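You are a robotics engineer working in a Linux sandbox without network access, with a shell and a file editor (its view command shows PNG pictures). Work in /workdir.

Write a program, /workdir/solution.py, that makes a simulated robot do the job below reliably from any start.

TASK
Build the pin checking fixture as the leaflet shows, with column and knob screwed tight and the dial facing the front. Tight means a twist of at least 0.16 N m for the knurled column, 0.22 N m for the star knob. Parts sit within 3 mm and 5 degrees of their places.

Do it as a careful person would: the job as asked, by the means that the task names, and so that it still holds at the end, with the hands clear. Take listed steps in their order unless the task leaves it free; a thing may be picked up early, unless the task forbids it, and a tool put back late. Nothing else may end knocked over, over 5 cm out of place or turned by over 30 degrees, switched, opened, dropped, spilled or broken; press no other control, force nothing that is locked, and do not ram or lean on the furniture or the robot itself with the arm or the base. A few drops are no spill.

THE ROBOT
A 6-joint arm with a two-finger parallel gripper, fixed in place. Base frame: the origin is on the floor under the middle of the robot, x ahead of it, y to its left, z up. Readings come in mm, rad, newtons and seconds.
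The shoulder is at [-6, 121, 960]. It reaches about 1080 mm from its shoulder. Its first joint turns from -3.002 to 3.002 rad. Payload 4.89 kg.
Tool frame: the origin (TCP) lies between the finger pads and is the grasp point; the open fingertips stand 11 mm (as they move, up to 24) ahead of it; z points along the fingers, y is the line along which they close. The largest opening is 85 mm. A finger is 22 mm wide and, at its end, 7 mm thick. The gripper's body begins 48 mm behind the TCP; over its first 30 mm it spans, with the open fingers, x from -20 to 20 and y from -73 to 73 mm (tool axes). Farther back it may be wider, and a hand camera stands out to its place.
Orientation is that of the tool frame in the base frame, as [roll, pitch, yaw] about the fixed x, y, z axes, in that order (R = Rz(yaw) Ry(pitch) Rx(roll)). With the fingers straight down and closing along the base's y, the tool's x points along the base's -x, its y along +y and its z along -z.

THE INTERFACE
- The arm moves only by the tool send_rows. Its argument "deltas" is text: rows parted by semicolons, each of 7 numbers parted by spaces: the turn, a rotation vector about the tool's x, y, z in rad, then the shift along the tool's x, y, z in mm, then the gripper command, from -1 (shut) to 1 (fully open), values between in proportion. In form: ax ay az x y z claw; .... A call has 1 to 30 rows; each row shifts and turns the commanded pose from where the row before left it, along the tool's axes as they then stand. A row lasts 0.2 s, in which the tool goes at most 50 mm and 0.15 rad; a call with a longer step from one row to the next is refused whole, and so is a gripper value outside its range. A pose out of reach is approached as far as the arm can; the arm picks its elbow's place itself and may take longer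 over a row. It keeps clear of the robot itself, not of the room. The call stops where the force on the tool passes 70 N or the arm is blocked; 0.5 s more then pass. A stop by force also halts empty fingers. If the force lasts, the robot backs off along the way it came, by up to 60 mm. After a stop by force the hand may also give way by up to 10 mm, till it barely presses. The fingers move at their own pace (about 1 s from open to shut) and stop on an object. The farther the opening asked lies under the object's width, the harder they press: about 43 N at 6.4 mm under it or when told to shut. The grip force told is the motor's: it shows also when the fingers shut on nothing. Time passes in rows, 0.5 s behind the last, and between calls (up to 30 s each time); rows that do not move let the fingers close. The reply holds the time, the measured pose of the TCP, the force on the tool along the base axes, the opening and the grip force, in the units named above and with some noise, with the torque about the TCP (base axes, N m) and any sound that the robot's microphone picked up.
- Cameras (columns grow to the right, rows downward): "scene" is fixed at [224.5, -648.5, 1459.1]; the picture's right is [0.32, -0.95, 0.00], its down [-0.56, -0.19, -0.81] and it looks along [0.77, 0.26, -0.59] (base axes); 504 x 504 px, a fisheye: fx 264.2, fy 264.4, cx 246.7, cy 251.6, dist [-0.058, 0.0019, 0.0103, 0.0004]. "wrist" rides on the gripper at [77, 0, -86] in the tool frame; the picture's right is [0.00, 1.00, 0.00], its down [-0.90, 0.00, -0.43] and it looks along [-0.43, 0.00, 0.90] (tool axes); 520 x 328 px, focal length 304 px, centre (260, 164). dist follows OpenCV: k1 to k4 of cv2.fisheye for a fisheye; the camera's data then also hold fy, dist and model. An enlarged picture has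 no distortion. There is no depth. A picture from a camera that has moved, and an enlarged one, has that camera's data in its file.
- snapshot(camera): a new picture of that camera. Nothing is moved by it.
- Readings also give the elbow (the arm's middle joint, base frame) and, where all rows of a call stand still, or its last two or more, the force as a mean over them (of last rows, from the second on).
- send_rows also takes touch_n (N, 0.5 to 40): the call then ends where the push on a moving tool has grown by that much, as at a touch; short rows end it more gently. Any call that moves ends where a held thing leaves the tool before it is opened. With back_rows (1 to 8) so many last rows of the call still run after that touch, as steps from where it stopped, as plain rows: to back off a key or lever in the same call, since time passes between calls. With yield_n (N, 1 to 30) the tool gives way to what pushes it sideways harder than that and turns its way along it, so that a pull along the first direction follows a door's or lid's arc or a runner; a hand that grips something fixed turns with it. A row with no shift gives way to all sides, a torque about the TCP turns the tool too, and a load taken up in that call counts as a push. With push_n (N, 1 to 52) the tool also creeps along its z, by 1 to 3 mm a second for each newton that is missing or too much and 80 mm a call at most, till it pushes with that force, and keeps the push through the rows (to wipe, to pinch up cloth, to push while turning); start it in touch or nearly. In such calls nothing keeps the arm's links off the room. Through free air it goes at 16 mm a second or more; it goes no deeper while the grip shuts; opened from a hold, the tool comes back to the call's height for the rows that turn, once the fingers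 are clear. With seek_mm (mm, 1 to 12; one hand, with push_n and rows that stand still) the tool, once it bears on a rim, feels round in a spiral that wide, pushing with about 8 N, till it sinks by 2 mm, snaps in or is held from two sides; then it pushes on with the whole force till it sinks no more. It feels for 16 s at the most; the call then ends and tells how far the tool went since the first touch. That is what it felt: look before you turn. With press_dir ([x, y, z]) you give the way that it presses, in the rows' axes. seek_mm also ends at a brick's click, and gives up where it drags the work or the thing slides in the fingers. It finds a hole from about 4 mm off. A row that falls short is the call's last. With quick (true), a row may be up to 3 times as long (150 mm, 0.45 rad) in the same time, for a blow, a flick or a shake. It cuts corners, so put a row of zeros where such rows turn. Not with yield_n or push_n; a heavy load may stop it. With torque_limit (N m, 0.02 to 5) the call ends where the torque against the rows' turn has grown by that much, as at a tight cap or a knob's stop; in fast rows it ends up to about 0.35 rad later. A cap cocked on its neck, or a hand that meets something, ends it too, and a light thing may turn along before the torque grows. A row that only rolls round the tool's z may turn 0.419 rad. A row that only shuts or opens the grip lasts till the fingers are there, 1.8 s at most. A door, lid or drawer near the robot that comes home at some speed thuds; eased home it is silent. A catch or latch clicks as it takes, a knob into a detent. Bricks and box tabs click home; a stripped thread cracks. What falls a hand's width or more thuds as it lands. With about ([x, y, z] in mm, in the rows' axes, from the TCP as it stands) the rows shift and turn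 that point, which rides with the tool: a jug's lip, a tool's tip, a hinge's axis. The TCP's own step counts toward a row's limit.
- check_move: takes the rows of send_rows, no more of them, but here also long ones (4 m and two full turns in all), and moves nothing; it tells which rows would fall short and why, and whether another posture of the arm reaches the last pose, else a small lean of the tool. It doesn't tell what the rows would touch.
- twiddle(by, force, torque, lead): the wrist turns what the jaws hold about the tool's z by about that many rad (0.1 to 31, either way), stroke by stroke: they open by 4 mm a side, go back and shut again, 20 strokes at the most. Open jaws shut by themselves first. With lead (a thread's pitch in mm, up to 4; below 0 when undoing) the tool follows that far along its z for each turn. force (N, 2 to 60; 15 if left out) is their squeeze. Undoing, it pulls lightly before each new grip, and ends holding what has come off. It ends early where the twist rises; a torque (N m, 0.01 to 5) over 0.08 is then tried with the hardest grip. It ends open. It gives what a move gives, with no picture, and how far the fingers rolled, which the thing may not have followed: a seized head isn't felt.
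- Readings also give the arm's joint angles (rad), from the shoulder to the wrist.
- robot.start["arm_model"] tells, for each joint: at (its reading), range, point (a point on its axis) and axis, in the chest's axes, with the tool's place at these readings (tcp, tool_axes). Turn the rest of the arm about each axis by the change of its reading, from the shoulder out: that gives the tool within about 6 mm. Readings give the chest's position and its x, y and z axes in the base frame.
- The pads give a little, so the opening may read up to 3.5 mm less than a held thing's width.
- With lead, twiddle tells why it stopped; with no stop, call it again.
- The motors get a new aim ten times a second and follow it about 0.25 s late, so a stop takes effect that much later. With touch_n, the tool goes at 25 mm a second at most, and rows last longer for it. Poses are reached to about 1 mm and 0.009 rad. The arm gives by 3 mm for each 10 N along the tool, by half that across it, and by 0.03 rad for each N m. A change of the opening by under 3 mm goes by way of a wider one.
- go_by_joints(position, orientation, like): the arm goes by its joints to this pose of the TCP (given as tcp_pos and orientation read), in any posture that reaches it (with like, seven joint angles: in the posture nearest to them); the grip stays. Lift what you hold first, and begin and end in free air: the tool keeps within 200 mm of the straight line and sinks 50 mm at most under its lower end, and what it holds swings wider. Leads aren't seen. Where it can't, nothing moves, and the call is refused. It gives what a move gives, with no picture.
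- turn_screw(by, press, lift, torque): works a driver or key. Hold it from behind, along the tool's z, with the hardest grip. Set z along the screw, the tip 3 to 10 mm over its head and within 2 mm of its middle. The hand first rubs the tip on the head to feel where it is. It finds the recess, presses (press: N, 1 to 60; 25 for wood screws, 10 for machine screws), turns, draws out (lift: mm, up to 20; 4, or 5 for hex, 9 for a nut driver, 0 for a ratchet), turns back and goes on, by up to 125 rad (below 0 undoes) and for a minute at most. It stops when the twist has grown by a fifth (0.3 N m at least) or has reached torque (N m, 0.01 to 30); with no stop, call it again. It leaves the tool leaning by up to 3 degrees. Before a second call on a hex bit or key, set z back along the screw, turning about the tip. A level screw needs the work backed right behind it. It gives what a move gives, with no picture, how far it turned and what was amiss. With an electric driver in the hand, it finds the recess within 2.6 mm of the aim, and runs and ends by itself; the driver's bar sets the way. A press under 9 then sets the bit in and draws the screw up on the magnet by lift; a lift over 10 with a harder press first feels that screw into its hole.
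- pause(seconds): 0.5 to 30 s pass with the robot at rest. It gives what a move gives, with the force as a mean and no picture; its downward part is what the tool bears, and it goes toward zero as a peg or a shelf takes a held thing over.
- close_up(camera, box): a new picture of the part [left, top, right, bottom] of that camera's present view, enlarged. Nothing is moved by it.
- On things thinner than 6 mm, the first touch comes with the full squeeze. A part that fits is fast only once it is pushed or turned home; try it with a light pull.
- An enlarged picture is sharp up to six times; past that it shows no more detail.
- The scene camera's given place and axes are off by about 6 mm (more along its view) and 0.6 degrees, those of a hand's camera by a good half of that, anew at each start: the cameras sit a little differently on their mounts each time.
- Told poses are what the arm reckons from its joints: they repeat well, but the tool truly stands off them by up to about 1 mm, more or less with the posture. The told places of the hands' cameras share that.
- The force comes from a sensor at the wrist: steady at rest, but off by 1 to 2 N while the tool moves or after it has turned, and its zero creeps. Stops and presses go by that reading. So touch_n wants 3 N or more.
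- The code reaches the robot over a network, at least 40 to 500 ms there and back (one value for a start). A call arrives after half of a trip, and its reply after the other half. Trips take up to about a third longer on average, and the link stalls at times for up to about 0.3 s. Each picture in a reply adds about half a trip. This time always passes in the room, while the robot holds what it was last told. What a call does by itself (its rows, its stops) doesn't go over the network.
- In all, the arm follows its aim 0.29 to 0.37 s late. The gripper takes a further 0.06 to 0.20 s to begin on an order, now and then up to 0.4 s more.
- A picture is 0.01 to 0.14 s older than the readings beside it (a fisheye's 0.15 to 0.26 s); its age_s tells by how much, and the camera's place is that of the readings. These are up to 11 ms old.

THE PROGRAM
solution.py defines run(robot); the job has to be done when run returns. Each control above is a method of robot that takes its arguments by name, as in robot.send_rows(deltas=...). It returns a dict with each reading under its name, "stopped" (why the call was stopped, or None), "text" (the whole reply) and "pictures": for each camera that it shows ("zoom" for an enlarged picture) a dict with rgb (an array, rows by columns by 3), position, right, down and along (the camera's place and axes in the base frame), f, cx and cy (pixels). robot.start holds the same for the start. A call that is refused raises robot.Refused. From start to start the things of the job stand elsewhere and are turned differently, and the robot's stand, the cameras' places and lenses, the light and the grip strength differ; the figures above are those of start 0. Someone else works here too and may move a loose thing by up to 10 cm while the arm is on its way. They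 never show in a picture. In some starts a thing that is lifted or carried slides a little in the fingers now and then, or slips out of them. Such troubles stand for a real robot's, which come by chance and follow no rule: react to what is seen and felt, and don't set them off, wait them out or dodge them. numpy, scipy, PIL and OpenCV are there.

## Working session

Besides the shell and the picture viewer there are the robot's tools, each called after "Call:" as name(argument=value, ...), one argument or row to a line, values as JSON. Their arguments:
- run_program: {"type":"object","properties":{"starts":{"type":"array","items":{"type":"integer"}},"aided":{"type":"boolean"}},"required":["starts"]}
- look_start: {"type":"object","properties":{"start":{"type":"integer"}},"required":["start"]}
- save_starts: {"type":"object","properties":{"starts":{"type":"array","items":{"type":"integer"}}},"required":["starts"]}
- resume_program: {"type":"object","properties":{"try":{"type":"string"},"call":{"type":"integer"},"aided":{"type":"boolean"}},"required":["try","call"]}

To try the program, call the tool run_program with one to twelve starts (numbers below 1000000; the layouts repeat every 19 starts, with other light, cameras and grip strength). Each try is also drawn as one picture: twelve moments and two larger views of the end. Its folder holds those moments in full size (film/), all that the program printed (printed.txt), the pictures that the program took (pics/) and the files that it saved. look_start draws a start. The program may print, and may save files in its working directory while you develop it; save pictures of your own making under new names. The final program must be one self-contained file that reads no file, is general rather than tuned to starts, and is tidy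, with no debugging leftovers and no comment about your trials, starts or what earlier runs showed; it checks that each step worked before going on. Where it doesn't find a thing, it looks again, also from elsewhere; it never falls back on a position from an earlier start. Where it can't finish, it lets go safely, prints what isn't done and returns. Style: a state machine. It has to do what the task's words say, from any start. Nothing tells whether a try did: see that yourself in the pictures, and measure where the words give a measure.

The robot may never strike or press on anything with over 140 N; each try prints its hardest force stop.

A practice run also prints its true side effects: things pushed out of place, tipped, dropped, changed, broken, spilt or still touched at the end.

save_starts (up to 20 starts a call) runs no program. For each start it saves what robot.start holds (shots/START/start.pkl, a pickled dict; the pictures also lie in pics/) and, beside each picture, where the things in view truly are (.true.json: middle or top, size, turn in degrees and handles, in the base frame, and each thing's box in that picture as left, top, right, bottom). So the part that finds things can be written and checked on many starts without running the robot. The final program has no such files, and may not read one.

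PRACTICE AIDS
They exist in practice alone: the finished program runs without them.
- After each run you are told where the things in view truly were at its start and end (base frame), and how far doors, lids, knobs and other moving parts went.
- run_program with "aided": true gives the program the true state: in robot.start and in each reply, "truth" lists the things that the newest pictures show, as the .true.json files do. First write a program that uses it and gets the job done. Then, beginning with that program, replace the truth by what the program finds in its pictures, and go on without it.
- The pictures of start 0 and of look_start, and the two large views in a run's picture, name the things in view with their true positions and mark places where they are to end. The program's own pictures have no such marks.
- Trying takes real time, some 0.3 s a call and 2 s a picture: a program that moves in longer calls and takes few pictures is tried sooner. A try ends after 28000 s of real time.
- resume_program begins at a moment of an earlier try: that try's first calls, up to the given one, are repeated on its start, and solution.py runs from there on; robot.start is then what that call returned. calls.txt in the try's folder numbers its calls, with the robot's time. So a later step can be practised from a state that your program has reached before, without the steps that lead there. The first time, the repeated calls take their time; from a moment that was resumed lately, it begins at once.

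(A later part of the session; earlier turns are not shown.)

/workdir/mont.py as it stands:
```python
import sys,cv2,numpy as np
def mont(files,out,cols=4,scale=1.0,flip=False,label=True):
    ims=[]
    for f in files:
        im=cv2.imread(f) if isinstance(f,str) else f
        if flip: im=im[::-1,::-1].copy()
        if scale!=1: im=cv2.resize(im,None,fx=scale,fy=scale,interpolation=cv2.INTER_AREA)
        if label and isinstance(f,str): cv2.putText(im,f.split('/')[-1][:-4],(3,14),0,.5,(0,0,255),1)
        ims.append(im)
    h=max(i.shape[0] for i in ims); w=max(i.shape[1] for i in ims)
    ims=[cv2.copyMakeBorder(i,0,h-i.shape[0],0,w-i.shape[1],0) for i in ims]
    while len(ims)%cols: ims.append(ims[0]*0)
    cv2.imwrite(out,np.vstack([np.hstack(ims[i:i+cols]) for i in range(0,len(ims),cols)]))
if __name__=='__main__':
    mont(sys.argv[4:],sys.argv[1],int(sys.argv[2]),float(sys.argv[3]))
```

```bash
cd /workdir; cat src/c_vision.py
```

```text
# ---------------------------------------------------------------- seeing

class Camera:
    """What has been learnt of the wrist camera: how it truly sits on its mount, and how it shows the bench."""

    def __init__(self, picture, tool):
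        self.correction = np.eye(4)
        self.bench_tint = None
        told = shift(*picture['position'])
        told[:3, :3] = Rotation.from_matrix(np.c_[picture['right'], picture['down'], picture['along']]).as_matrix()
        self.mount = inverse(tool) @ told
        self.plain = View(self, picture, tool, OPEN)

    def box_round(self, points, tool):
        """The part of the plain picture, in the same proportions, that holds the points."""
        local = apply(inverse(tool @ self.mount @ self.correction), points)
        pixels = self.plain.centre + self.plain.focal * local[:, :2] / np.maximum(local[:, 2:], 1)
        size = self.plain.size
        low, high = np.clip(pixels.min(0), 0, size), np.clip(pixels.max(0), 0, size)
        half = size / 2 * np.clip(((high - low + 24) / size).max(), 0.2, 1)
        middle = np.clip((low + high) / 2, half, size - half)
        return [*(middle - half).tolist(), *(middle + half).tolist()]

    def learn_tint(self, views):
        """The bench's tint is the commonest one among bright, warm pixels."""
        tints = np.vstack([view.tints[::4, ::4].reshape(-1, 3) for view in views])
        tints = tints[(tints[:, 1] > 0.1) & (tints[:, 1] < 0.34) & (tints[:, 2] > 4.5), :2]
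        centre = np.median(tints, axis=0)
        for reach in (0.06, 0.04, 0.03):
            centre = tints[np.linalg.norm(tints - centre, axis=1) < reach].mean(0)
        self.bench_tint = centre


PAINTS = {   # from log red/green, log green/blue and log brightness, each less the bench's
    'bare': lambda a, b, v: (abs(a) < 0.045) & (b > -0.06) & (b < 0.085) & (v > -0.6),
    'slate': lambda a, b, v: (a < -0.115) & (a > -0.32) & (b > -0.36) & (v > -1.3),
    'wood': lambda a, b, v: (a > 0.06) & (b > 0.05) & (b < 0.62) & (a < b + 0.15),
    'white': lambda a, b, v: (b < -0.08) & (a > -0.14) & (v > -0.05),
    'steel': lambda a, b, v: (b < -0.05) & (a > -0.14) & (b > -0.3),
    'yellow': lambda a, b, v: b > 0.42 + np.maximum(a - 0.15, 0),
    'red': lambda a, b, v: (a > 0.25) & (a > b + 0.2),
    'blue': lambda a, b, v: (b < -0.38) & (a < -0.2),
    'dark': lambda a, b, v: (v < -0.75) & (abs(a + 0.06) < 0.16) & (abs(b + 0.13) < 0.2),
}


class View:
    """A picture of the wrist camera, taken at a pose of the tool and an opening of the fingers."""

    def __init__(self, camera, picture, tool, opening):
        self.camera, self.tool = camera, tool
        self.hand = [(shape, tool) for shape in hand(round(opening))[:2]]
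        self.image = cv2.GaussianBlur(picture['rgb'].astype(np.float32), (0, 0), 0.7)
        self.size = np.array(self.image.shape[1::-1])
        self.focal = picture['f']
        self.centre = np.array([picture['cx'], picture['cy']]) - 0.5

    @property
    def pose(self):
        return self.tool @ self.camera.mount @ self.camera.correction

    @property
    def eye(self):
        return self.pose[:3, 3]

    def tints(self):
        smooth = cv2.GaussianBlur(self.image, (0, 0), 0.8) + 8
        red, green, blue = np.log(smooth).transpose(2, 0, 1)
        return np.dstack([red - green, green - blue, np.log(smooth.mean(2))])

    def paints(self):
        a, b = (self.tints[..., :2] - self.camera.bench_tint).transpose(2, 0, 1)
        brightness = self.tints[..., 2]
        bench = (abs(a) < 0.03) & (abs(b) < 0.04)
        level = np.percentile(brightness[bench], 60) if bench.mean() > 0.03 else np.percentile(brightness, 90)
        return {name: test(a, b, brightness - level) for name, test in PAINTS.items()}

    def project(self, points):
        local = apply(inverse(self.pose), points)
        return self.centre + self.focal * local[..., :2] / np.maximum(local[..., 2:], 1)

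    def at_height(self, pixels, height):
        """Where the pixels' rays meet a level plane."""
        slopes = (np.asarray(pixels, float) - self.centre) / self.focal
        rays = np.concatenate([slopes, np.ones_like(slopes[..., :1])], -1) @ self.pose[:3, :3].T
        return self.eye + rays * (height - self.eye[2]) / np.minimum(rays[..., 2:], -1e-3)

    def shows(self, pixels, border=3):
        return ((pixels > border) & (pixels < self.size - 1 - border)).all(-1)

    def painted(self, paint, pixels):
        columns, rows = np.clip(np.round(pixels), 0, self.size - 1).astype(int).T
        return self.paints[paint][rows, columns]

    def hides(self, points, bodies):
        """Which points lie behind the hand or behind one of the bodies."""
        hidden = np.zeros(len(points), bool)
        for margin, group in ((0.6, self.hand), (0.2, bodies)):
            for shape, pose in group:
                local = inverse(pose)
                hidden |= shape.covers(apply(local, points), apply(local, self.eye), margin)
        return hidden

    def silhouette(self, pieces, pose):
        mask = np.zeros(self.image.shape[:2], np.uint8)
        for piece in pieces:
            corners = cv2.convexHull(np.clip(self.project(apply(pose, piece)), -9999, 9999).astype(np.float32))
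            cv2.fillConvexPoly(mask, np.round(corners * 8).astype(np.int32), 1, shift=3)
        return mask.view(bool)


def pace(corners, pixels, step):
    """Points every few pixels along a closed line, with the line's normals in the picture."""
    sides = np.roll(pixels, -1, 0) - pixels
    lengths = np.maximum(np.hypot(*sides.T), 1e-6)
    marks = np.r_[0, np.cumsum(lengths)]
    places = np.arange(step / 2, marks[-1], max(step, marks[-1] / 2000))
    i = np.searchsorted(marks, places) - 1
    share = ((places - marks[i]) / lengths[i])[:, None]
    return corners[i] + share * (np.roll(corners, -1, 0) - corners)[i], sides[i, ::-1] * [1, -1] / lengths[i, None]


def outline(pieces, pose, view, step):
    """Points on the outline of a union of pieces, with outward normals in the picture."""
    hulls = []
    for piece in pieces:
        corners = apply(pose, piece)
        pixels = view.project(corners)
        order = cv2.convexHull(pixels.astype(np.float32), returnPoints=False)[:, 0]
        hulls.append((corners[order], pixels[order]))
    found = []
    for k, hull in enumerate(hulls):
        points, normals = pace(*hull, step)
        beside = view.project(points) + normals
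        free = np.ones(len(points), bool)
        for _, pixels in hulls[:k] + hulls[k + 1:]:
            outward = (np.roll(pixels, -1, 0) - pixels)[:, ::-1] * [1, -1]
            free &= (beside @ outward.T > (pixels * outward).sum(1)).any(1)
        found.append((points[free], normals[free]))
    return [np.vstack(column) for column in zip(*found)]


class Edges:
    """The edges that a body should show in a view, and the picture's contrast across each of them."""

    def __init__(self, view, body, others, reach):
        shape, pose = body
        self.scale = view.focal / norm(apply(pose, shape.middle) - view.eye)
        self.reach = float(np.clip(math.ceil(reach * self.scale), 3, 90))
        step = np.clip(shape.radius * self.scale / 25, 2, 6)
        found = [outline(group, pose, view, step) for group in shape.groups]
        for points, normal in shape.loops:
            corners = apply(pose, points)
            if angle_between(view.eye - corners.mean(0), pose[:3, :3] @ normal) < 70 * DEGREE:
                points, normals = pace(corners, view.project(corners), step)
                open_to_view = ~shape.covers(apply(inverse(pose), points), apply(inverse(pose), view.eye), -0.1)
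                found.append((points[open_to_view], normals[open_to_view]))
        points, normals = (np.vstack(column) for column in zip(*found))
        seen = view.shows(view.project(points))
        seen[seen] = ~view.hides(points[seen], others)
        self.view, self.share_seen = view, seen.mean() if len(seen) else 0.0
        self.points, self.normals = points[seen], normals[seen]
        self.offsets = np.arange(-self.reach, self.reach + 0.1, 0.5)

    def contrast(self):
        offsets = np.arange(-self.reach - 1, self.reach + 1.1, 0.5)
        lines = self.view.project(self.points)[:, None] + offsets[:, None] * self.normals[:, None]
        tangents = self.normals[:, None, ::-1] * [1, -1]
        colours = sum(cv2.remap(self.view.image, (lines + k * tangents).astype(np.float32), None, cv2.INTER_LINEAR,
                                borderMode=cv2.BORDER_REPLICATE) for k in (-1.2, 0, 1.2)) / 3
        return np.linalg.norm(colours[:, 4:] - colours[:, :-4], axis=2) / 2

    def peaks(self):
        """The strength, from 0 to 1, of each crest of the contrast; 0 beside the crests."""
        c = self.contrast
        crest = np.pad((c[:, 1:-1] >= c[:, 2:]) & (c[:, 1:-1] > c[:, :-2]), ((0, 0), (1, 1)))
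        return crest * np.clip((c - 2) / (c + 3), 0, 1)

    def nearest(self):
        """For each point, the offset in pixels of its likeliest edge, and that edge's strength."""
        k = (self.peaks * np.exp(-(self.offsets / self.reach) ** 2)).argmax(1).clip(1, len(self.offsets) - 2)
        rows = np.arange(len(k))
        before, peak, after = (self.contrast[rows, k + i] for i in (-1, 0, 1))
        vertex = 0.25 * (before - after) / np.minimum(before - 2 * peak + after, -1e-3)
        return self.offsets[k] + vertex.clip(-0.5, 0.5), self.peaks[rows, k]

    def slopes(self, frame):
        """Pixels across each edge for small shifts along, and turns about, the axes of a frame."""
        camera = self.view.pose
        local = apply(inverse(camera), self.points)
        pull = np.c_[self.normals, -(self.normals * local[:, :2]).sum(1) / local[:, 2]] * self.view.focal / local[:, 2:]
        pull = pull @ camera[:3, :3].T @ frame[:3, :3]
        return np.c_[pull, np.cross(apply(inverse(frame), self.points), pull)]


def edges_of(bodies, views, others, reach):
    edges = [Edges(view, body, list(others) + [b for b in bodies if b is not body], reach)
             for view in views for body in bodies
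             if view.shows(view.project(apply(body[1], body[0].middle)), -body[0].radius * view.focal / 150)]
    return [e for e in edges if len(e.points) > 4]


def robust_step(slopes, edges, spread, so_far):
    """The change of the unknowns that best brings the edges onto those of the picture."""
    offsets, strength = (np.concatenate(column) for column in zip(*(e.nearest() for e in edges)))
    step = np.zeros(len(spread))
    for tolerance in (2, 1.3, 0.9, 0.7):
        weights = strength / (1 + ((slopes @ step - offsets) / tolerance) ** 2) / 8
        stiffness = slopes.T @ (slopes * weights[:, None]) + np.diag(spread ** -2.0)
        step = np.linalg.solve(stiffness, slopes.T @ (weights * offsets) - so_far / spread ** 2)
    return step


def best_jump(slopes, edges, spread):
    """The change, out of a grid over the spread, that brings most edges near an edge of the picture."""
    reach = np.abs(slopes).mean(0) * spread
    counts = np.ceil(reach / 0.7) * (reach > 0.3)
    while np.prod(2 * counts + 1) > 3000:
        counts[counts.argmax()] -= 1
    jumps = np.stack(np.meshgrid(*(np.linspace(-s, s, int(2 * n + 1)) * (n > 0) for s, n in zip(spread, counts))), -1)
    jumps = jumps.reshape(-1, len(spread))
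    blur = max(1.0, (reach / np.maximum(counts, 1)).max())
    score, first = np.zeros(len(jumps)), 0
    for e in edges:
        size = 2 * round(blur) + 1
        strength = cv2.blur(cv2.dilate(e.peaks.astype(np.float32), np.ones((1, size))), (size, 1))
        places = np.round((jumps @ slopes[first:first + len(strength)].T + e.reach) * 2).astype(int)
        score += strength[np.arange(len(strength)), places.clip(0, len(e.offsets) - 1)].sum(1)
        first += len(strength)
    return jumps[(score * (1 - 0.02 * ((jumps / spread) ** 2).sum(1))).argmax()]


@dataclass
class Match:
    pose: np.ndarray
    support: float = 0.0    # the share of its visible edges that the pictures bear out
    seen: float = 0.0       # the largest share of its edges that any of the pictures could show


def support(bodies, views, others):
    edges = edges_of(bodies, views, others, 0)
    if not edges:
        return 0.0, 0.0
    hits = [(abs(offset) < max(1.3, 0.35 * e.scale)) * np.minimum(strength / 0.4, 1)
            for e in edges for offset, strength in [e.nearest()]]
    return float(np.concatenate(hits).mean()), max(e.share_seen for e in edges)


def match(shape, pose, views, others, spread, frame=None, riders=()):
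    """Fits a shape to the edges in the views. `spread` bounds the search: shifts along and turns about the axes
    of `frame` (level axes at the shape's middle, if none is given). `riders` are bodies that move with it."""
    frame = shift(*apply(pose, shape.middle)) if frame is None else frame
    spread = np.maximum(np.array(spread, float), 1e-5)
    lever = np.r_[np.ones(3), np.full(3, shape.radius)]
    change = np.zeros(6)

    def moved():
        motion = frame @ shift(*change[:3]) @ turn(*change[3:]) @ inverse(frame)
        return [(s, motion @ p) for s, p in [(shape, pose), *riders]]

    for share in (1, 0.35, 0, 0, 0):
        edges = edges_of(moved(), views, others, max(norm(spread * lever) * share, 0.6))
        if not edges:
            return Match(pose)
        slopes = np.vstack([e.slopes(frame) for e in edges])
        change += best_jump(slopes, edges, spread * share) if share else robust_step(slopes, edges, spread, change)
    return Match(moved()[0][1], *support(moved(), views, others))


def level(distance, degrees=0.0, height=0.0):
    """The spread of a thing that stays level."""
    return distance, distance, height, 0, 0, degrees * DEGREE


def calibrate(camera, thing, views, others):
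    """Finds how the camera truly sits, and with it the thing's pose, from views of it from all round."""
    spread = np.array([3, 3, 0.05, 0.001, 0.001, 0.05] + [3] * 3 + [0.006] * 3)
    change, pose, correction = np.zeros(12), thing.pose, camera.correction
    for reach in (9, 6, 4, 2.5, 1.5, 1, 0, 0):
        edges = edges_of([thing.body], views, others, reach)
        slopes = np.vstack([np.c_[e.slopes(thing.pose), -e.slopes(e.view.pose)] for e in edges])
        change += robust_step(slopes, edges, spread, change)
        thing.pose = pose @ shift(*change[:3]) @ turn(*change[3:6])
        camera.correction = correction @ shift(*change[6:9]) @ turn(*change[9:])
    return support([thing.body], views, others)[0]


def paint_share(kind, pose, views, others):
    """The share of a kind's outline that has its paint just inside."""
    inside = []
    for view in views:
        points, normals = outline(kind.painted or kind.shape.pieces, pose, view, 3)
        pixels = view.project(points) - normals * max(2.5, 1.5 * view.focal / norm(pose[:3, 3] - view.eye))
        seen = view.shows(pixels)
        seen[seen] = ~view.hides(points[seen], others)
        inside += list(view.painted(kind.paint, pixels[seen]))
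    return float(np.mean(inside)) if inside else 0.0


def blobs(view, paint, others):
    """Masks of the patches of a paint. Steel and black patches count only where no known body explains them."""
    mask = view.paints[paint].copy()
    if paint in ('steel', 'dark', 'white'):
        for shape, pose in view.hand:
            mask &= ~cv2.dilate(view.silhouette(shape.pieces, pose).view(np.uint8), np.ones((7, 7))).view(bool)
    if paint == 'steel':
        for shape, pose in others:
            mask &= ~cv2.dilate(view.silhouette(shape.pieces, pose).view(np.uint8), np.ones((7, 7))).view(bool)
    mask = cv2.morphologyEx(mask.view(np.uint8), cv2.MORPH_OPEN, np.ones((2, 2)))
    mask = cv2.morphologyEx(mask, cv2.MORPH_CLOSE, np.ones((9, 9) if paint == 'steel' else (3, 3)))
    for contour in cv2.findContours(mask, cv2.RETR_EXTERNAL, cv2.CHAIN_APPROX_SIMPLE)[0]:
        if cv2.contourArea(contour) > 25:
            yield cv2.drawContours(np.zeros_like(mask), [contour], 0, 1, -1).view(bool)


def guesses(kind, rest, height, view, blob):
    """The poses of a kind, resting at a height, that best cover a blob; with how well each does."""
    pieces = kind.painted or kind.shape.pieces
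    corners = apply(rest, np.vstack(pieces))
    middle = (corners.min(0) + corners.max(0)) / 2
    target = np.argwhere(blob).mean(0)[::-1]
    standing = abs(rest[2, 2]) > 0.99
    count = 1 if standing and kind.sides == 0 else 36 // (kind.sides if standing else 1)
    area, found = blob.sum(), []
    for k in range(count):
        attitude = turn(z=k * 10 * DEGREE)
        pose = shift(*view.at_height(target, height + middle[2])) @ attitude @ shift(*-middle) @ rest
        mask = view.silhouette(pieces, pose)
        covered = np.count_nonzero(mask)
        if not 0.2 < area / max(covered, 1) < 3:
            if k > 1 and not found:
                break
            continue
        overlap = np.count_nonzero(mask & blob) / np.count_nonzero(mask | blob)
        whole = view.silhouette(kind.shape.pieces, pose) if kind.painted else mask
        found.append((overlap - 2 * view.paints['bare'][whole].mean() * bool(kind.painted), overlap, pose))
    return [(overlap, pose) for _, overlap, pose in sorted(found, key=lambda f: -f[0])[:4] if overlap > 0.25]
```

```bash
cd /workdir; cat src/d_world.py src/e_arm.py
```

```text
# ---------------------------------------------------------------- what lies where

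class World:
    """The things on the bench, and how they are found in pictures."""

    def __init__(self):
        def thing(name, kind, seat=None):
            return Thing(name, KINDS[kind], seat)

        self.base, self.block, self.cradle, self.leaflet = (thing(n, n) for n in ('base', 'block', 'cradle', 'leaflet'))
        self.parts = [
            thing('left vee block', 'vee', shift(-17, -38, 18)),
            thing('right vee block', 'vee', shift(17, -38, 18)),
            thing('end stop', 'stop', shift(-32.5, -38, 11.5)),
            thing('reference pin', 'pin', shift(0, -38, 45.3) @ turn(y=QUARTER)),
            thing('knurled column', 'column', shift(0, 20, 24)),
            thing('guide rod', 'rod', shift(0, 52, 8)),
            thing('height sleeve', 'sleeve', shift(0, 20, 54)),
            thing('gauge arm', 'arm', shift(0, 6.8, 74)),
            thing('thick washer', 'washer', shift(0, 20, 88)),
            thing('star knob', 'knob', shift(0, 20, 97)),
            thing('brass bush', 'bush', shift(0, -38, 76)),
            thing('dial gauge', 'dial', shift(0, -38, 129.5)),
        ]
        self.named = {part.name: part for part in self.parts}
        for name, host, mouth in (('gauge arm', 'guide rod', (0, 0, 85)), ('brass bush', 'gauge arm', (0, -45, 14)),
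                                  ('dial gauge', 'brass bush', (0, 0, 22))):
            self.named[name].host, self.named[name].mouth = self.named[host], mouth
        self.things = [self.base, self.block, self.cradle, self.leaflet] + self.parts
        for name, holder, place in (('guide rod', self.block, shift(-80, 0, 6)),
                                    ('reference pin', self.cradle, shift(z=23.4) @ turn(y=QUARTER))):
            self.named[name].carrier, self.named[name].place = holder, place
        self.grid = np.stack(np.meshgrid(np.arange(200, 1200, 5.0), np.arange(-500, 900, 5.0), [BENCH],
                                         indexing='ij'), -1)[:, :, 0]
        self.bare = np.zeros(self.grid.shape[:2], bool)
        self.on_bench, self.clutter = np.ones_like(self.bare), np.zeros_like(self.bare)
        self.border = None

    def bodies(self, *without):
        return [thing.body for thing in self.things if thing.pose is not None and thing not in without]

    def map_bench(self, views):
        """Notes where the views show bare bench; the bench's border is drawn round that."""
        for view in views:
            pixels = view.project(self.grid)
            seen = view.shows(pixels)
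            self.bare[seen] |= view.painted('bare', pixels[seen])
        solid = cv2.morphologyEx(self.bare.view(np.uint8), cv2.MORPH_OPEN, np.ones((7, 7)))
        _, labels, stats, _ = cv2.connectedComponentsWithStats(solid)
        top = labels == 1 + stats[1:, cv2.CC_STAT_AREA].argmax()
        self.border = cv2.convexHull(self.grid[top][:, :2].astype(np.float32))

    def inside_border(self, point):
        """How far a point lies inside the bench's border."""
        return cv2.pointPolygonTest(self.border, (float(point[0]), float(point[1])), True)

    def gap(self, points, enough, without):
        """The least distance of the points from the known things, or `enough` if it is more than that."""
        low, high = points.min(0), points.max(0)
        gap = enough
        for shape, pose in self.bodies(*without):
            middle = apply(pose, shape.middle)
            if norm(middle - np.clip(middle, low, high)) < shape.radius + enough:
                gap = min(gap, shape.gap(apply(inverse(pose), points), enough))
        return gap

    def cells(self, points):
        places = np.round((points[:, :2] - self.grid[0, 0, :2]) / 5).astype(int)
        return tuple(np.clip(places, 0, np.array(self.bare.shape) - 1).T)

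    def footprints(self, bodies):
        mask = np.zeros(self.bare.shape, np.uint8)
        for shape, pose in bodies:
            cv2.fillConvexPoly(mask, cv2.convexHull(np.c_[self.cells(apply(pose, shape.points))[::-1]].astype(np.int32)), 1)
        return mask

    def mark_clutter(self):
        """Notes the patches of the bench that are neither bare nor beside a known thing."""
        top = np.zeros(self.bare.shape, np.uint8)
        cv2.fillConvexPoly(top, np.c_[self.cells(self.border[:, 0])[::-1]].astype(np.int32), 1)
        self.on_bench = top.view(bool)
        explained = cv2.dilate(self.footprints(self.bodies()), np.ones((5, 5))).view(bool)
        rest = self.on_bench & ~self.bare & ~explained
        self.clutter = cv2.morphologyEx(rest.view(np.uint8), cv2.MORPH_OPEN, np.ones((4, 4))).view(bool)

    def risk(self, points):
        """A cost for points that hang low over clutter, whose height isn't known."""
        heights = points[self.clutter[self.cells(points)], 2]
        return 6 * max(0.0, 1 - (heights.min() - BENCH) / 130) if len(heights) else 0.0

    def free_spots(self, part):
        """A few roomy places on the bench, within easy reach and not where the part is."""
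        free = self.on_bench & ~self.clutter & ~self.footprints(self.bodies()).view(bool)
        room = 5 * cv2.distanceTransform(free.view(np.uint8), cv2.DIST_L2, 5)
        radius = np.hypot(self.grid[..., 0] - SHOULDER[0], self.grid[..., 1])
        score = np.minimum(room, 130) - np.maximum(abs(radius - 570) - 90, 0) / 2
        score[room < part.kind.shape.radius + 15] = -math.inf
        spots = []
        while len(spots) < 3 and score.max() > -math.inf:
            spots.append(self.grid[np.unravel_index(score.argmax(), score.shape)])
            score[np.linalg.norm(self.grid - spots[-1], axis=2) < 70] = -math.inf
        return spots

    def share_hidden(self, thing, eye):
        points = apply(thing.pose, thing.kind.shape.cloud[::9])
        hidden = np.zeros(len(points), bool)
        for shape, pose in self.bodies(thing):
            hidden |= shape.covers(apply(inverse(pose), points), apply(inverse(pose), eye), 0)
        return hidden.mean()

    def riders(self, thing):
        return [part for part in self.parts if part.carrier is thing]

    def fit(self, thing, views, spread, pose=None):
        """Fits a thing, with all that rides on it, to the views: near a pose, or near where it is thought to be."""
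        pose = thing.pose if pose is None else pose
        riders = self.riders(thing)
        return max((match(thing.kind.shape, start, views, self.bodies(thing, *riders), spread,
                          riders=[(rider.kind.shape, start @ rider.place) for rider in riders])
                    for start in [pose] + [pose @ double for double in thing.kind.doubles]),
                   key=lambda found: found.support)

    def heights_near(self, point, thing):
        """The heights of the flat tops near a point on which the thing could rest."""
        heights = {BENCH}
        for shape, pose in self.bodies(thing, self.leaflet) if thing.kind.grips else ():
            if shape.radius > 50 and shape.distance(apply(inverse(pose), [point]))[0] < 30:
                heights |= {round(apply(pose, piece)[:, 2].max()) for piece in shape.groups[0]}
        return heights

    def could_rest(self, thing, pose):
        """Whether the thing would be borne there, without lying inside another."""
        cloud = apply(pose, thing.kind.shape.cloud)
        foot = np.r_[apply(pose, thing.kind.shape.middle)[:2], cloud[:, 2].min()]
        borne = foot[2] < BENCH + 3 and self.inside_border(foot) > -10
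        for shape, other in self.bodies(thing, *self.riders(thing)):
            local = inverse(other)
            if (shape.distance(apply(local, cloud)) < -4).mean() > 0.08:
                return False
            borne |= shape.distance(apply(local, [foot]))[0] < 3
        return borne

    def judge(self, thing, pose, views, spread):
        """Fits the thing near a pose; the match's support is lessened where the paint is wrong."""
        others = self.bodies(thing)
        found = self.fit(thing, views, spread, pose)
        if found.support > 0.4:
            enough = 0.25 if thing.kind.paint == 'steel' else 0.55
            found.support *= min(1.0, paint_share(thing.kind, found.pose, views, others) / enough)
        return found

    def candidates(self, thing, views, rests):
        """Poses that the thing's paint suggests in the views, the likeliest first."""
        found = []
        others = self.bodies(thing)
        taken = [t.middle for t in self.things if t is not thing and t.pose is not None
                 and t.kind.paint == thing.kind.paint]
        for view in views:
            for blob in blobs(view, thing.kind.paint, others):
                pixel = np.argwhere(blob).mean(0)[::-1]
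                spot = view.at_height(pixel, BENCH + 10)
                if self.inside_border(spot) < -40 or any(
                        norm(view.project(middle) - pixel) < 6 * view.focal / norm(spot - view.eye) for middle in taken):
                    continue
                for rest, height in itertools.product(rests, self.heights_near(spot, thing)):
                    found += [g for g in guesses(thing.kind, rest, height, view, blob)]
        return [pose for _, pose in sorted(found, key=lambda f: -f[0])]

    def search(self, thing, views, rests):
        """Looks for a thing anywhere in the views, and notes its pose if it is there."""
        shape, best, tried = thing.kind.shape, Match(None), []
        spread = level(4 + shape.radius / 7, 9)
        for pose in [thing.last_seen] * (thing.last_seen is not None) + self.candidates(thing, views, rests):
            marks = apply(pose, [shape.low, shape.high])
            if any(abs(marks - old).max() < 4 for old in tried):
                continue
            tried.append(marks)
            found = self.judge(thing, pose, views, spread)
            found.support -= 0.2 * sum(norm(apply(found.pose, shape.middle) - lead) < 8 for lead in thing.false_leads)
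            if found.support > best.support and found.seen > 0.35 and self.could_rest(thing, found.pose):
                best = found
            if best.support > 0.9 or len(tried) >= 24:
                break
        if best.support > 0.6:
            thing.pose = best.pose
        return best

    def search_each(self, thing, views):
        """Like search, but by single views: for use while the views don't agree yet."""
        found = max((self.search(thing, [view], thing.kind.rests[:1]) for view in views),
                    key=lambda f: f.support * f.seen)
        thing.pose = found.pose if found.support > 0.5 else None

    def find_leaflet(self, views):
        pass

    def find_all(self, views):
        for thing in sorted(self.things, key=lambda t: (t.kind.paint == 'steel', -t.kind.shape.radius)):
            if thing.place is None and thing is not self.leaflet:
                self.search(thing, views, thing.kind.rests[:1])
        self.mark_clutter()

    def refresh(self, view, wanted):
        """Follows up the things that have been moved, and looks for those that are missing."""
        for thing in self.things:
            if thing.carrier is not None or thing is self.leaflet:
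                continue
            if thing.pose is not None:
                if not view.shows(view.project(thing.middle), 20):
                    continue
                found = self.judge(thing, thing.pose, [view], level(4, 5))
                if found.support > 0.55 or found.seen < 0.5:
                    if thing is wanted and found.support > 0.55:
                        thing.pose = found.pose
                    continue
                gone = thing is wanted or view.paints['bare'][view.silhouette(thing.kind.shape.pieces, thing.pose)].mean() > 0.4
                if not gone:
                    continue
                thing.lose()
            self.search(thing, [view], thing.kind.rests if thing is wanted else thing.kind.rests[:1])

    def neighbours(self, part):
        """The (gap, part) pairs of the other loose parts within a hand's room of a part, the nearest first."""
        cloud = apply(part.pose, part.kind.shape.cloud)
        gaps = [(other.kind.shape.gap(apply(inverse(other.pose), cloud), 40), other) for other in self.parts
                if other is not part and other.carrier is None and other.pose is not None]
        return sorted((pair for pair in gaps if pair[0] < 40), key=lambda pair: pair[0])

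    def play(self, part):
        """The level shift by which the part's host stands off its own seat, where the two meet."""
        if not part.host:
            return np.zeros(3)
        return (apply(part.host.pose, part.mouth) - apply(self.base.pose @ part.host.seat, part.mouth)) * [1, 1, 0]

    def misfit(self, part, pose):
        """How far a pose is from the part's seat, in mm and in degrees."""
        offset = inverse(self.base.pose @ part.seat) @ pose
        angle = math.acos(min(1.0, abs(offset[2, 2]) if part.kind is KINDS['pin'] else offset[2, 2]))
        if part.kind.sides in (1, 2):
            angle = math.hypot(angle, wrap(heading(offset) * part.kind.sides) / part.kind.sides)
        return norm(apply(offset, part.kind.shape.middle) - part.kind.shape.middle), angle / DEGREE

    def measure(self, part, views):
        """Fits a part that was left in the fixture; where it was left, or stuck higher up."""
        best = Match(part.pose)
        spread = (2.5, 2.5, 3.5, 0.04, 0.04, 0.55 if part.kind.sides == 6 else 0.1)
        for height in range(0, int(part.kind.entry) + 4, 6):
            found = match(part.kind.shape, shift(z=height) @ part.pose, views, self.bodies(part), spread)
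            if found.support > best.support + 0.1 * bool(height):
                best = found
            if best.support > 0.7:
                break
        return best


# ---------------------------------------------------------------- the arm

SHOULDER = np.array([60.0, 0.0, 960.0])
UPPER_ARM, FOREARM, WRIST_OFFSET, WRIST_LINK, HAND_LENGTH = 425.0, 392.0, 134.0, 100.0, 242.0
OPEN = 85
LEAST_TURN = 0.009


def bearing_of(point):
    return math.atan2(point[1] - SHOULDER[1], point[0] - SHOULDER[0])


class Trouble(Exception):
    """A step didn't go as planned."""


class Posture:
    """How the arm stands, with its elbow up, for a pose of the tool."""

    def __init__(self, pose):
        self.pose = pose
        pointing = pose[:3, 2]
        self.wrist = pose[:3, 3] - HAND_LENGTH * pointing
        x, y, _ = self.wrist - SHOULDER
        self.swing = math.atan2(y, x) - math.asin(min(1.0, WRIST_OFFSET / math.hypot(x, y)))
        self.outward = np.array([math.cos(self.swing), math.sin(self.swing), 0])
        self.sideways = np.array([-math.sin(self.swing), math.cos(self.swing), 0])
        along_link = self.sideways @ pose[:3, :2]
        self.roll = math.atan2(along_link[0], along_link[1])
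        link = pose[:3, :2] @ [-math.cos(self.roll), math.sin(self.roll)]
        self.knuckle = self.wrist - WRIST_LINK * link
        out, up = (self.knuckle - SHOULDER) @ self.outward, self.knuckle[2] - SHOULDER[2]
        self.span = max(math.hypot(out, up), 1.0)
        cosine = (UPPER_ARM ** 2 + self.span ** 2 - FOREARM ** 2) / (2 * UPPER_ARM * self.span)
        self.shoulder_angle = math.atan2(out, up) - math.acos(np.clip(cosine, -1, 1))

    @property
    def slack(self):
        """About how many mm the tool is inside what the arm reaches without coming near the robot's body."""
        farthest_back = np.interp(self.swing, [0.1, 0.25], [-0.62, -0.3])
        return min(806 - self.span, self.span - 153, (self.shoulder_angle - farthest_back) * 300)

    @property
    def reachable(self):
        return self.slack > 0 and abs(self.roll) < 2.98

    @property
    def links(self):
        """Centres of balls, 60 mm in radius, that hold the wrist and the forearm."""
        elbow = SHOULDER + UPPER_ARM * (math.sin(self.shoulder_angle) * self.outward + math.cos(self.shoulder_angle) * UP)
        forearm = np.linspace(self.knuckle - WRIST_OFFSET * self.sideways, elbow, 6)
        return np.vstack([self.wrist, self.wrist + 50 * self.pose[:3, 2], self.knuckle, forearm])

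    @property
    def polar(self):
        """The TCP's bearing, radius and height, the tool's lean outward and sideways, and its roll."""
        x, y, _ = self.pose[:3, 3] - SHOULDER
        bearing = math.atan2(y, x)
        lean = (turn(z=-bearing) @ self.pose)[:2, 2]
        return np.array([bearing, math.hypot(x, y), self.pose[2, 3], *lean, self.roll])

    @classmethod
    def at(cls, polar):
        bearing, radius, height, outward, sideways, roll = polar
        lean = math.hypot(outward, sideways)
        tip = np.array([sideways, -outward]) * math.asin(lean) / max(lean, 1e-9)
        pose = shift(*SHOULDER[:2]) @ turn(z=bearing) @ shift(radius, 0, height) @ turn(*tip) @ DOWN
        return cls(pose @ turn(z=roll - cls(pose).roll))


def steps_between(start, end, length, angle=0.13):
    """Poses along the straight way from start to end, at most a length and an angle apart."""
    way, vector = end[:3, 3] - start[:3, 3], turn_vector(inverse(start) @ end)
    count = max(1, math.ceil(norm(way) / length), math.ceil(norm(vector) / angle))
    return [shift(*way * k / count) @ start @ turn(*vector * k / count) for k in range(1, count + 1)]


class Arm:
    """The robot's controls, by poses in the base frame, and its newest readings."""

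    def __init__(self, robot):
        self.robot = robot
        self.opening = OPEN
        self.note(robot.start)

    def note(self, reply):
        self.reply = reply
        self.pose = shift(*reply['tcp_pos'])
        self.pose[:3, :3] = Rotation.from_euler('xyz', reply['orientation']).as_matrix()
        self.width = reply['width']
        return reply

    @property
    def height(self):
        return self.pose[2, 3]

    def follow(self, poses, rests=1, **options):
        """Goes through the poses, a row for each, and returns why it was stopped, if it was.
        The robot rounds each row's numbers, so the next row makes up for that."""
        aim, rows = self.pose, []
        for pose in poses + poses[-1:] * rests:
            step = inverse(aim) @ pose
            vector, way = turn_vector(step).round(3), step[:3, 3].round(1)
            aim = aim @ shift(*way) @ turn(*vector)
            rows.append(' '.join(f'{value:.3f}' for value in (*vector, *way, 2 * self.opening / OPEN - 1)))
        for first in range(0, len(rows), 30):
            if self.note(self.robot.send_rows(deltas=';'.join(rows[first:first + 30]), **options))['stopped']:
                break
        return self.reply['stopped']

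    def glide(self, goal, pace=20, tip=(0, 0, 0), **options):
        """Goes straight to a pose, at `pace` mm a row. The arm moves in whole mm and in whole least turns along
        the base's axes; of such moves, that one is taken which brings the tool's point `tip` nearest its place."""
        vector = np.round(turn_vector(goal @ inverse(self.pose)) / LEAST_TURN) * LEAST_TURN
        turned = shift(*self.pose[:3, 3]) @ turn(*vector) @ shift(*-self.pose[:3, 3]) @ self.pose
        end = shift(*np.round(apply(goal, tip) - apply(turned, tip))) @ turned
        return self.follow(steps_between(self.pose, end, pace), **options)

    def move_by(self, way, pace, **options):
        return self.glide(shift(*way) @ self.pose, pace, **options)

    def miss(self, goal):
        """How far the tool is from a pose, in mm, with each degree counted as one more."""
        return norm(goal[:3, 3] - self.pose[:3, 3]) + norm(turn_vector(inverse(goal) @ self.pose)) / DEGREE

    def set_opening(self, opening, rests=0):
        self.opening = float(np.clip(opening, 0, OPEN))
        self.follow([self.pose], rests)
```

```bash
cd /workdir; cat src/f_plan.py z_dev.py tr.sh replay.py dev.py
```

```text
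# ---------------------------------------------------------------- planning

CRUISE = BENCH + 175    # on longer ways, the hand and its load stay above this


@dataclass
class Plan:
    """How a part is to be held and where it is to go."""
    hold: np.ndarray        # the tool's pose in the part's frame
    width: float
    opening: float          # of the fingers on the way in
    goal: np.ndarray        # the part's pose there: in the base's frame if it is to be fitted
    fitting: bool


@functools.lru_cache(maxsize=None)
def hand_cloud(width):
    return np.vstack([shape.cloud for shape in hand(width)])


@functools.lru_cache(maxsize=None)
def holds(kind):
    """All poses of the tool in a part's frame at which the pads bear on it; with the width and a cost of each."""
    found = []
    for rank, grip in enumerate(kind.grips):
        patch, reach = np.insert(grip.patch, 1, 0, axis=1), finger_reach(grip.width)
        usual = None
        for lean, slide, less in itertools.product(all_round(24), (0, -6, 6), (0, 3, 6, 9, 12, 15, 18, 22)):
            tool = turn(y=lean) @ shift(slide, 0, grip.depth - less - reach)
            x, _, z = apply(inverse(tool), patch).T
            bearing = np.count_nonzero((abs(x) < 10) & (z < reach - 1) & (z > reach - 34))
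            usual = usual or bearing
            if bearing >= 0.3 * usual:
                cost = 2 * rank + 5 * max(0.0, 1 - bearing / usual) + abs(slide) / 4 + less / 6
                found += [(frame @ tool, grip.width, cost) for frame in grip.frames]
    return [np.array(column) for column in zip(*found)]


def lean_of(tools):
    return np.arccos(np.clip(-tools[..., 2, 2], -1, 1))


def backed_off(tool, shape, pose):
    """The pose of the tool, drawn back along its z, at which the fingertips are well clear of a body."""
    nearest = apply(inverse(tool) @ pose, shape.points)[:, 2].min()
    return tool @ shift(z=min(-70.0, nearest - 55))


class Planner:
    """Chooses holds, places, viewpoints and ways that keep clear of all things on the bench."""

    def __init__(self, world, camera):
        self.world, self.camera = world, camera

    def crowding(self, tool, opening, without=(), load=None, least=0.5, wanted=6.0):
        """A cost that grows as the hand nears anything; infinite where it would touch, or can't get there."""
        posture = Posture(tool)
        if not posture.reachable:
            return math.inf
        cloud = apply(tool, hand_cloud(round(opening)))
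        if cloud[:, 2].min() < BENCH + 0.9 or posture.links[:, 2].min() < BENCH + 110:
            return math.inf
        if load:
            cloud = np.vstack([cloud, apply(tool @ load.place, load.kind.shape.cloud)])
            without = (*without, load)
        gap = min(self.world.gap(cloud, wanted, without), self.world.gap(posture.links, 60 + wanted, without) - 60)
        if gap < least:
            return math.inf
        return 10 * (1 - gap / wanted) ** 2 + self.world.risk(cloud) + 3 * max(0.0, 1 - posture.slack / 25)

    def way_in(self, part, pose, tool, width, openings, least):
        """The cost of bringing the hand round a part at a pose (or away from it), and the best opening for that."""
        shape = part.kind.shape
        cost = self.crowding(tool, width, [part], least=least)
        if cost == math.inf or shape.gap(apply(inverse(pose) @ tool, hand_cloud(round(width + 3))), 1) < 0.4:
            return math.inf, None
        back = backed_off(tool, shape, pose)
        choices = []
        for opening in openings:
            way = [tool, tool @ shift(z=-15), tool @ shift(z=-35), back]
            choices.append((max(self.crowding(p, opening, [part], least=least) for p in way) + len(choices), opening))
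            if choices[-1][0] < len(choices):
                break
        worst, opening = min(choices)
        return max(cost, worst), opening

    def plan(self, part, goals, lean, least):
        """The best way to bring a part to one of the (cost, pose) goals, with the hand leaning there by at most
        `lean` degrees: hold, width, opening and goal. `least` is the room that the hand needs where it picks."""
        tools, widths, costs = holds(part.kind)
        picking = lean_of(part.pose @ tools)
        placing = np.array([lean_of(pose @ tools) for _, pose in goals])
        priors = costs + 6 * picking + 12 * placing + np.array([cost for cost, _ in goals])[:, None]
        priors[(placing > lean * DEGREE) | (picking > 62 * DEGREE)] = math.inf
        picks, places, best, lowest = {}, {}, None, math.inf
        order = np.argsort(priors, axis=None)[:np.isfinite(priors).sum()]
        for g, k in zip(*np.unravel_index(order, priors.shape)):
            if priors[g, k] >= lowest - 0.5 or len(picks) + len(places) > 5000:
                break
            if k not in picks:
                openings = [min(OPEN, widths[k] + more) for more in (16, 8)]
                picks[k] = self.way_in(part, part.pose, part.pose @ tools[k], widths[k], openings, least)
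            if priors[g, k] + picks[k][0] >= lowest:
                continue
            goal = goals[g][1]
            key = (goal @ tools[k] * [100, 100, 100, 2]).round().astype(int).tobytes()
            if key not in places:
                places[key] = self.way_in(part, goal, goal @ tools[k], widths[k], [widths[k] + 7], 0.5)[0]
                if not Posture(shift(z=part.kind.entry + 25) @ goal @ tools[k]).reachable:
                    places[key] = math.inf
            rolls = sum(max(0.0, abs(Posture(pose @ tools[k]).roll) - 1.5) for pose in (part.pose, goal))
            total = priors[g, k] + picks[k][0] + places[key] + rolls
            if total < lowest:
                best, lowest = (tools[k], widths[k], picks[k][1], goal), total
        return best

    def seats(self, part):
        """The (cost, pose) goals at which a part may be fitted. The dial can be turned once it is in."""
        seat = self.world.base.pose @ part.seat
        if part.kind is KINDS['dial']:
            return [(bool(angle) * 8 + abs(angle), seat @ turn(z=angle)) for angle in all_round(24)]
        twins = [turn(z=angle) for angle in all_round(part.kind.sides or 24)]
        if part.kind is KINDS['pin']:
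            return [(0, shift(z=2.5) @ seat @ twin @ flip) for twin in twins for flip in (np.eye(4), DOWN)]
        return [(0, seat @ twin) for twin in twins]

    def plan_fitting(self, part):
        found = self.plan(part, self.seats(part), part.kind.lean, 2.0)
        return found and Plan(*found[:3], inverse(self.world.base.pose) @ found[3], True)

    def free_places(self, part):
        """For each way in which a part can rest, the usual one first: its (cost, pose) goals on free spots."""
        spots = self.world.free_spots(part)
        for rest in part.kind.rests if spots else ():
            middle = apply(rest, part.kind.shape.middle) * [1, 1, 0]
            yield [(k / 2, shift(*spot) @ turn(z=angle) @ shift(*-middle) @ rest)
                   for k, spot in enumerate(spots) for angle in all_round(8)]

    def plan_moving(self, part):
        for goals in self.free_places(part):
            found = self.plan(part, goals, 62, 0.5)
            if found:
                return Plan(*found, False)
        return None

    def plan_putting_away(self, part, width):
        """A plan that sets the held part down on a free spot."""
        hold, spins = inverse(part.place), [turn(z=angle) for angle in all_round(1 if part.kind.sides else 24)]
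        for goals in self.free_places(part):
            choices = [(cost + 12 * lean_of(pose @ spin @ hold), pose @ spin) for cost, pose in goals for spin in spins]
            for _, goal in sorted(choices, key=lambda choice: choice[0])[:48]:
                if lean_of(goal @ hold) < 70 * DEGREE and self.crowding(shift(z=3) @ goal @ hold, width + 7, [part]) < math.inf:
                    return Plan(hold, width, width + 7, goal, False)
        return None

    def vantage(self, thing, point, distance, azimuth, opening, load=None):
        """A pose of the tool from which the camera sees a point from a distance, if it can along an azimuth."""
        aim = apply(self.camera.mount, [0, 0, distance])
        options = sorted((2 * abs(offset) + abs(tilt) / 10, offset, tilt)
                         for offset in all_round(12) for tilt in (0, 12, -12, 24, 36))
        best, lowest = None, math.inf
        for cost, offset, tilt in options:
            if cost >= lowest:
                break
            tool = shift(*point) @ turn(z=azimuth + offset) @ turn(y=-tilt * DEGREE) @ DOWN @ shift(*-aim)
            cost += self.crowding(tool, opening, load=load, least=10, wanted=25)
            if cost < lowest and thing and thing.pose is not None:
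                cost += 6 * self.world.share_hidden(thing, (tool @ self.camera.mount)[:3, 3])
            if cost < lowest:
                best, lowest = tool, cost
        if best is None:
            raise Trouble('there is no place to look from')
        return best

    def route(self, start, goal, opening, load):
        """Poses that lead from start to goal, over the top of everything unless the way is short."""
        a, b = Posture(start).polar, Posture(goal).polar
        hang = 30 if load is None else max(30, np.linalg.norm(apply(load.place, load.kind.shape.points), axis=1).max())
        short = norm(start[:3, 3] - goal[:3, 3]) < 130 or min(a[2], b[2]) > CRUISE + hang
        ways = [[a, b]] if short else []
        for more, radius in ((0, 1200), (0, 680), (70, 680), (140, 560)):
            tops = [np.r_[p[:2], max(p[2], CRUISE + hang + more), p[3:]] for p in (a, b)]
            inner = [np.r_[p[0], min(p[1], radius), p[2:]] for p in tops]
            ways.append([a, tops[0], inner[0], inner[1], tops[1], b])
        best, lowest = None, math.inf
        for way in ways:
            poses = self.along(way)
            cost = sum(min(50.0, self.crowding(pose, opening, load=load, wanted=15)) for pose in poses[:-1])
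            if cost < lowest:
                best, lowest = poses, cost
            if cost < 8:
                break
        return [pose for pair in zip([start] + best[:-1], best[:-1] + [goal]) for pose in steps_between(*pair, 46, 0.145)]

    @staticmethod
    def within_reach(polar):
        """The pose at polar coordinates, drawn in or out to where the arm reaches."""
        polar = polar.copy()
        posture = Posture.at(polar)
        while posture.slack < 5 and abs(polar[1] - 560) > 8:
            polar[1] += 8 * np.sign(560 - polar[1])
            posture = Posture.at(polar)
        return posture.pose

    def along(self, way):
        """Poses between the polar corners of a way."""
        poses = []
        for a, b in zip(way, way[1:]):
            bearing, radius, height, outward, sideways, roll = b - a
            length = norm([bearing * max(a[1], b[1]), radius, height])
            count = math.ceil(max(length / 40, norm([abs(roll) + abs(bearing), 1.4 * outward, 1.4 * sideways]) / 0.135))
            poses += [self.within_reach(polar) for polar in np.linspace(a, b, count + 1)[1:]]
        return poses or [Posture.at(way[-1]).pose]


# ---------------------------------------------------------------- development only
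import pickle, time, traceback
np.set_printoptions(precision=2, suppress=True, linewidth=200)


class Recorder:
    def __init__(self, robot):
        self._robot, self.start, self.Refused = robot, robot.start, robot.Refused
        self.log = [('start', {}, self._lean(robot.start))]

    def _lean(self, reply):
        return {k: ({n: {a: b for a, b in p.items() if a != 'rgb'} for n, p in v.items()} if k == 'pictures' else v)
                for k, v in reply.items()}

    def __getattr__(self, name):
        def call(**kw):
            try:
                reply = getattr(self._robot, name)(**kw)
            except self.Refused as e:
                self.log.append((name, kw, {'refused': str(e)}))
                raise
            self.log.append((name, kw, self._lean(reply)))
            return reply
        return call


NAMES = {'base': 'fixture base', 'block': 'parts block', 'cradle': 'pin cradle', 'left vee block': 'vee block', 'right vee block': 'vee block'}


def brief(pose):
    return np.r_[pose[:3, 3], turn_vector(pose) / DEGREE]


def truth_pose(thing, t):
    rest = thing.kind.rests[0]
    pts = apply(rest, thing.kind.shape.points)
    yaw = t['yaw'] * DEGREE
    return shift(*t['centre']) @ turn(z=yaw) @ shift(*-(pts.min(0) + pts.max(0)) / 2) @ rest


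PATIENCE = 3
STATES = 'survey calibrate choose hunt locate prepare aim grip lift carry seat screw release set_down verify inspect recover finish'.split()


class DevJob(Job):
    def __init__(self, robot):
        super().__init__(robot)
        for name in STATES:
            self.wrap(name, getattr(self, name))

    def wrap(self, name, state):
        def wrapped():
            return self.enter(state)
        wrapped.__name__ = name
        setattr(self, name, wrapped)

    def enter(self, state):
        print('>>', state.__name__, self.part.name if self.part else '', 'call', len(self.robot.log) - 1, 't=%.0f' % self.arm.reply['time'])
        if state.__name__ == 'release':
            self.at_release = self.arm.pose, self.part.place if self.load else None
        result = state()
        if state.__name__ == 'verify' and self.at_release[1] is not None and self.part.pose is not None:
            tool, place = self.at_release
            true = inverse(tool) @ self.part.pose
            print('   IN-HAND error (tool frame)', true[:3, 3] - place[:3, 3], 'tilt %.1f' % (angle_between(true[:3, 2], place[:3, 2]) / DEGREE))
        if state.__name__ == 'calibrate':
            self.use_truth()
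        if state.__name__ == 'prepare':
            p = self.plan
            print('   plan', self.part.name, 'FIT' if p.fitting else 'MOVE', 'w', p.width, 'open', p.opening, 'lean pick %.0f' % (lean_of(self.part.pose @ p.hold) / DEGREE),
                  'tips', apply(p.hold, [0, 0, finger_reach(p.width)]).round(1), 'goal', brief(p.goal).round(0))
        return result

    def use_truth(self):
        truth = {(t['name'], tuple(t['centre'])): t for _, _, r in self.robot.log for t in r.get('truth') or []}
        truth = list(truth.values())
        for thing in self.world.things if truth else ():
            if thing.carrier:
                continue
            c = [t for t in truth if t['name'] == NAMES.get(thing.name, thing.name)]
            if not c:
                print('   no truth for', thing.name)
                continue
            t = min(c, key=lambda t: norm(thing.middle - t['centre'])) if thing.pose is not None else c[0]
            truth.remove(t)
            if thing.pose is None or norm(thing.middle - t['centre']) > 6:
                print('   WRONG', thing.name, None if thing.pose is None else thing.middle, t['centre'])
                thing.pose = truth_pose(thing, t)
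        self.world.mark_clutter()

    def trace(self, what, *more):
        arm, out = self.arm, []
        for m in more:
            if isinstance(m, Match):
                part = next((t for t in more if isinstance(t, Thing)), self.part)
                old = self.world.base.pose if what == 'base' else part.pose
                frame = arm.pose if what == 'load' else self.world.base.pose if what == 'verify' else np.eye(4)
                d = np.r_[frame[:3, :3].T @ (m.pose[:3, 3] - old[:3, 3]), frame[:3, :3].T @ turn_vector(m.pose @ inverse(old)) / DEGREE]
                out.append('s=%.2f seen=%.2f ' % (m.support, m.seen) + (str(brief(m.pose)[[0, 1, 2, 5]]) if what == 'base' else str(d)))
            elif isinstance(m, np.ndarray) and m.ndim == 2:
                out.append('off %s F %s w %.1f %s' % (np.r_[arm.pose[:3, 3] - m[:3, 3], turn_vector(arm.pose @ inverse(m)) / DEGREE],
                                                   np.array(arm.reply.get('mean force', arm.reply['wrist_force'])), arm.width, (arm.reply['stopped'] or '').split('; the comm')[0].replace('the force on the tool changed by as much as was asked', 'touch')))
                extra = [l for l in arm.reply['text'].split('\n') if ':' not in l or l.split(':')[0] not in arm.reply]
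                out.append(' '.join(extra)[:300] if what == 'twiddle' else '')
            else:
                out.append(m.name if isinstance(m, Thing) else str(m))
        if what == 'calibration':
            out.append(str(brief(self.camera.correction)))
        print('  ', what, *out)


def run(robot):
    import sys
    robot = Recorder(robot)
    job = DevJob(robot)
    out, sys.stdout = sys.stdout, open('trace.txt', 'w')
    try:
        job.run()
    except Exception:
        print(traceback.format_exc())
    finally:
        pickle.dump(robot.log, open('log.pkl', 'wb'))
        sys.stdout.close()
        sys.stdout = out
#!/bin/bash
grep -v -E '^>> (choose|locate|prepare|lift|aim|release|grip|seat|screw|carry)' /workdir/runs/$1/trace.txt | cut -c1-${2:-200}
"""from replay import *; job=replay('runs/014_start6', upto=call) re-runs the current code against the recorded replies."""
from dev import *
class Stop(BaseException): pass
class Player:
    class Refused(Exception): pass
    def __init__(s,d,upto=None):
        s.d=d; s.all=pickle.load(open(d+'/log.pkl','rb')); s.upto=upto or len(s.all)-1; s.log=[s.all[0]]
        fs=sorted((f for f in glob.glob(d+'/pics/*.png') if 'scene' not in f),key=lambda f:int(os.path.basename(f).split('_')[0])); s.files=dict(zip([i for i,l in enumerate(s.all) if l[2].get('pictures')],fs)); s.start=s.full(0)
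    def full(s,i):
        r=dict(s.all[i][2])
        r['pictures']={n:dict(p,rgb=cv2.imread(s.files[i])[:,:,::-1].copy()) for n,p in r.get('pictures',{}).items() if n!='scene'}
        return r
    def __getattr__(s,name):
        def call(**kw):
            i=len(s.log)
            if i>s.upto or s.all[i][0]!=name: print('STOP at',i,name); raise Stop
            s.log.append(s.all[i])
            if 'refused' in s.all[i][2]: raise s.Refused(s.all[i][2]['refused'])
            return s.full(i)
        return call
def replay(d,upto=None,quiet=True):
    import io,contextlib
    job=DevJob(Player(d,upto)); job.taken=[]; pic=job.picture
    def picture(*a): v=pic(*a); v.call=len(job.robot.log)-1; job.taken.append(v); return v
    job.picture=picture
    with contextlib.redirect_stdout(io.StringIO() if quiet else sys.stdout):
        try: job.run()
        except Stop: pass
    return job
def show(d,calls,out='pics/d.png',cols=3,quiet=True):
    """Overlays, for the pictures at these calls, the world as believed right after the state that took them."""
    import io,contextlib
    job=DevJob(Player(d,None)); ims={}; pend=[]; pic=job.picture
    def flush():
        for v in pend: 
            b=job.world.bodies(); ims[v.call]=draw(v,b); cv2.putText(ims[v.call],str(v.call),(4,16),0,.55,(0,0,255),2)
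        pend.clear()
    def picture(*a):
        v=pic(*a); v.call=len(job.robot.log)-1
        if v.call in calls: pend.append(v)
        return v
    job.picture=picture; ent=job.enter; fol=job.arm.follow
    def enter(s):
        try: return ent(s)
        finally:
            flush()
            if len(ims)==len(calls): raise Stop
    def follow(*a,**k):
        if job.load: flush()
        return fol(*a,**k)
    job.enter=enter; job.arm.follow=follow
    with contextlib.redirect_stdout(io.StringIO() if quiet else sys.stdout):
        try: job.run()
        except Stop: pass
    L=[ims[c] for c in calls if c in ims]; L+=[L[0]*0]*(-len(L)%cols)
    cv2.imwrite(out,np.vstack([np.hstack(L[i:i+cols]) for i in range(0,len(L),cols)])); return job
if __name__=='__main__': show(sys.argv[1],[int(a) for a in sys.argv[2:]])
import glob,pickle,time,sys,os
for f in sorted(glob.glob('/workdir/src/[a-y]_*.py'))+['/workdir/z_dev.py']: exec(compile(open(f).read(),f,'exec'))
from mont import mont
cv2.setNumThreads(1)
np.set_printoptions(precision=2,suppress=True,linewidth=170)
def sv(s): return pickle.load(open(f'/workdir/runs/{"007" if s<10 else "008"}_start{s}/survey.pkl','rb'))
def draw(v,bodies,im=None,col=(0,255,0),others=()):
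    im=v.image[:,:,::-1].astype(np.uint8).copy() if im is None else im
    for e in edges_of(bodies,[v],list(others),0):
        for a in np.round(v.project(e.points)).astype(int): im[a[1],a[0]]=col
    return im
```

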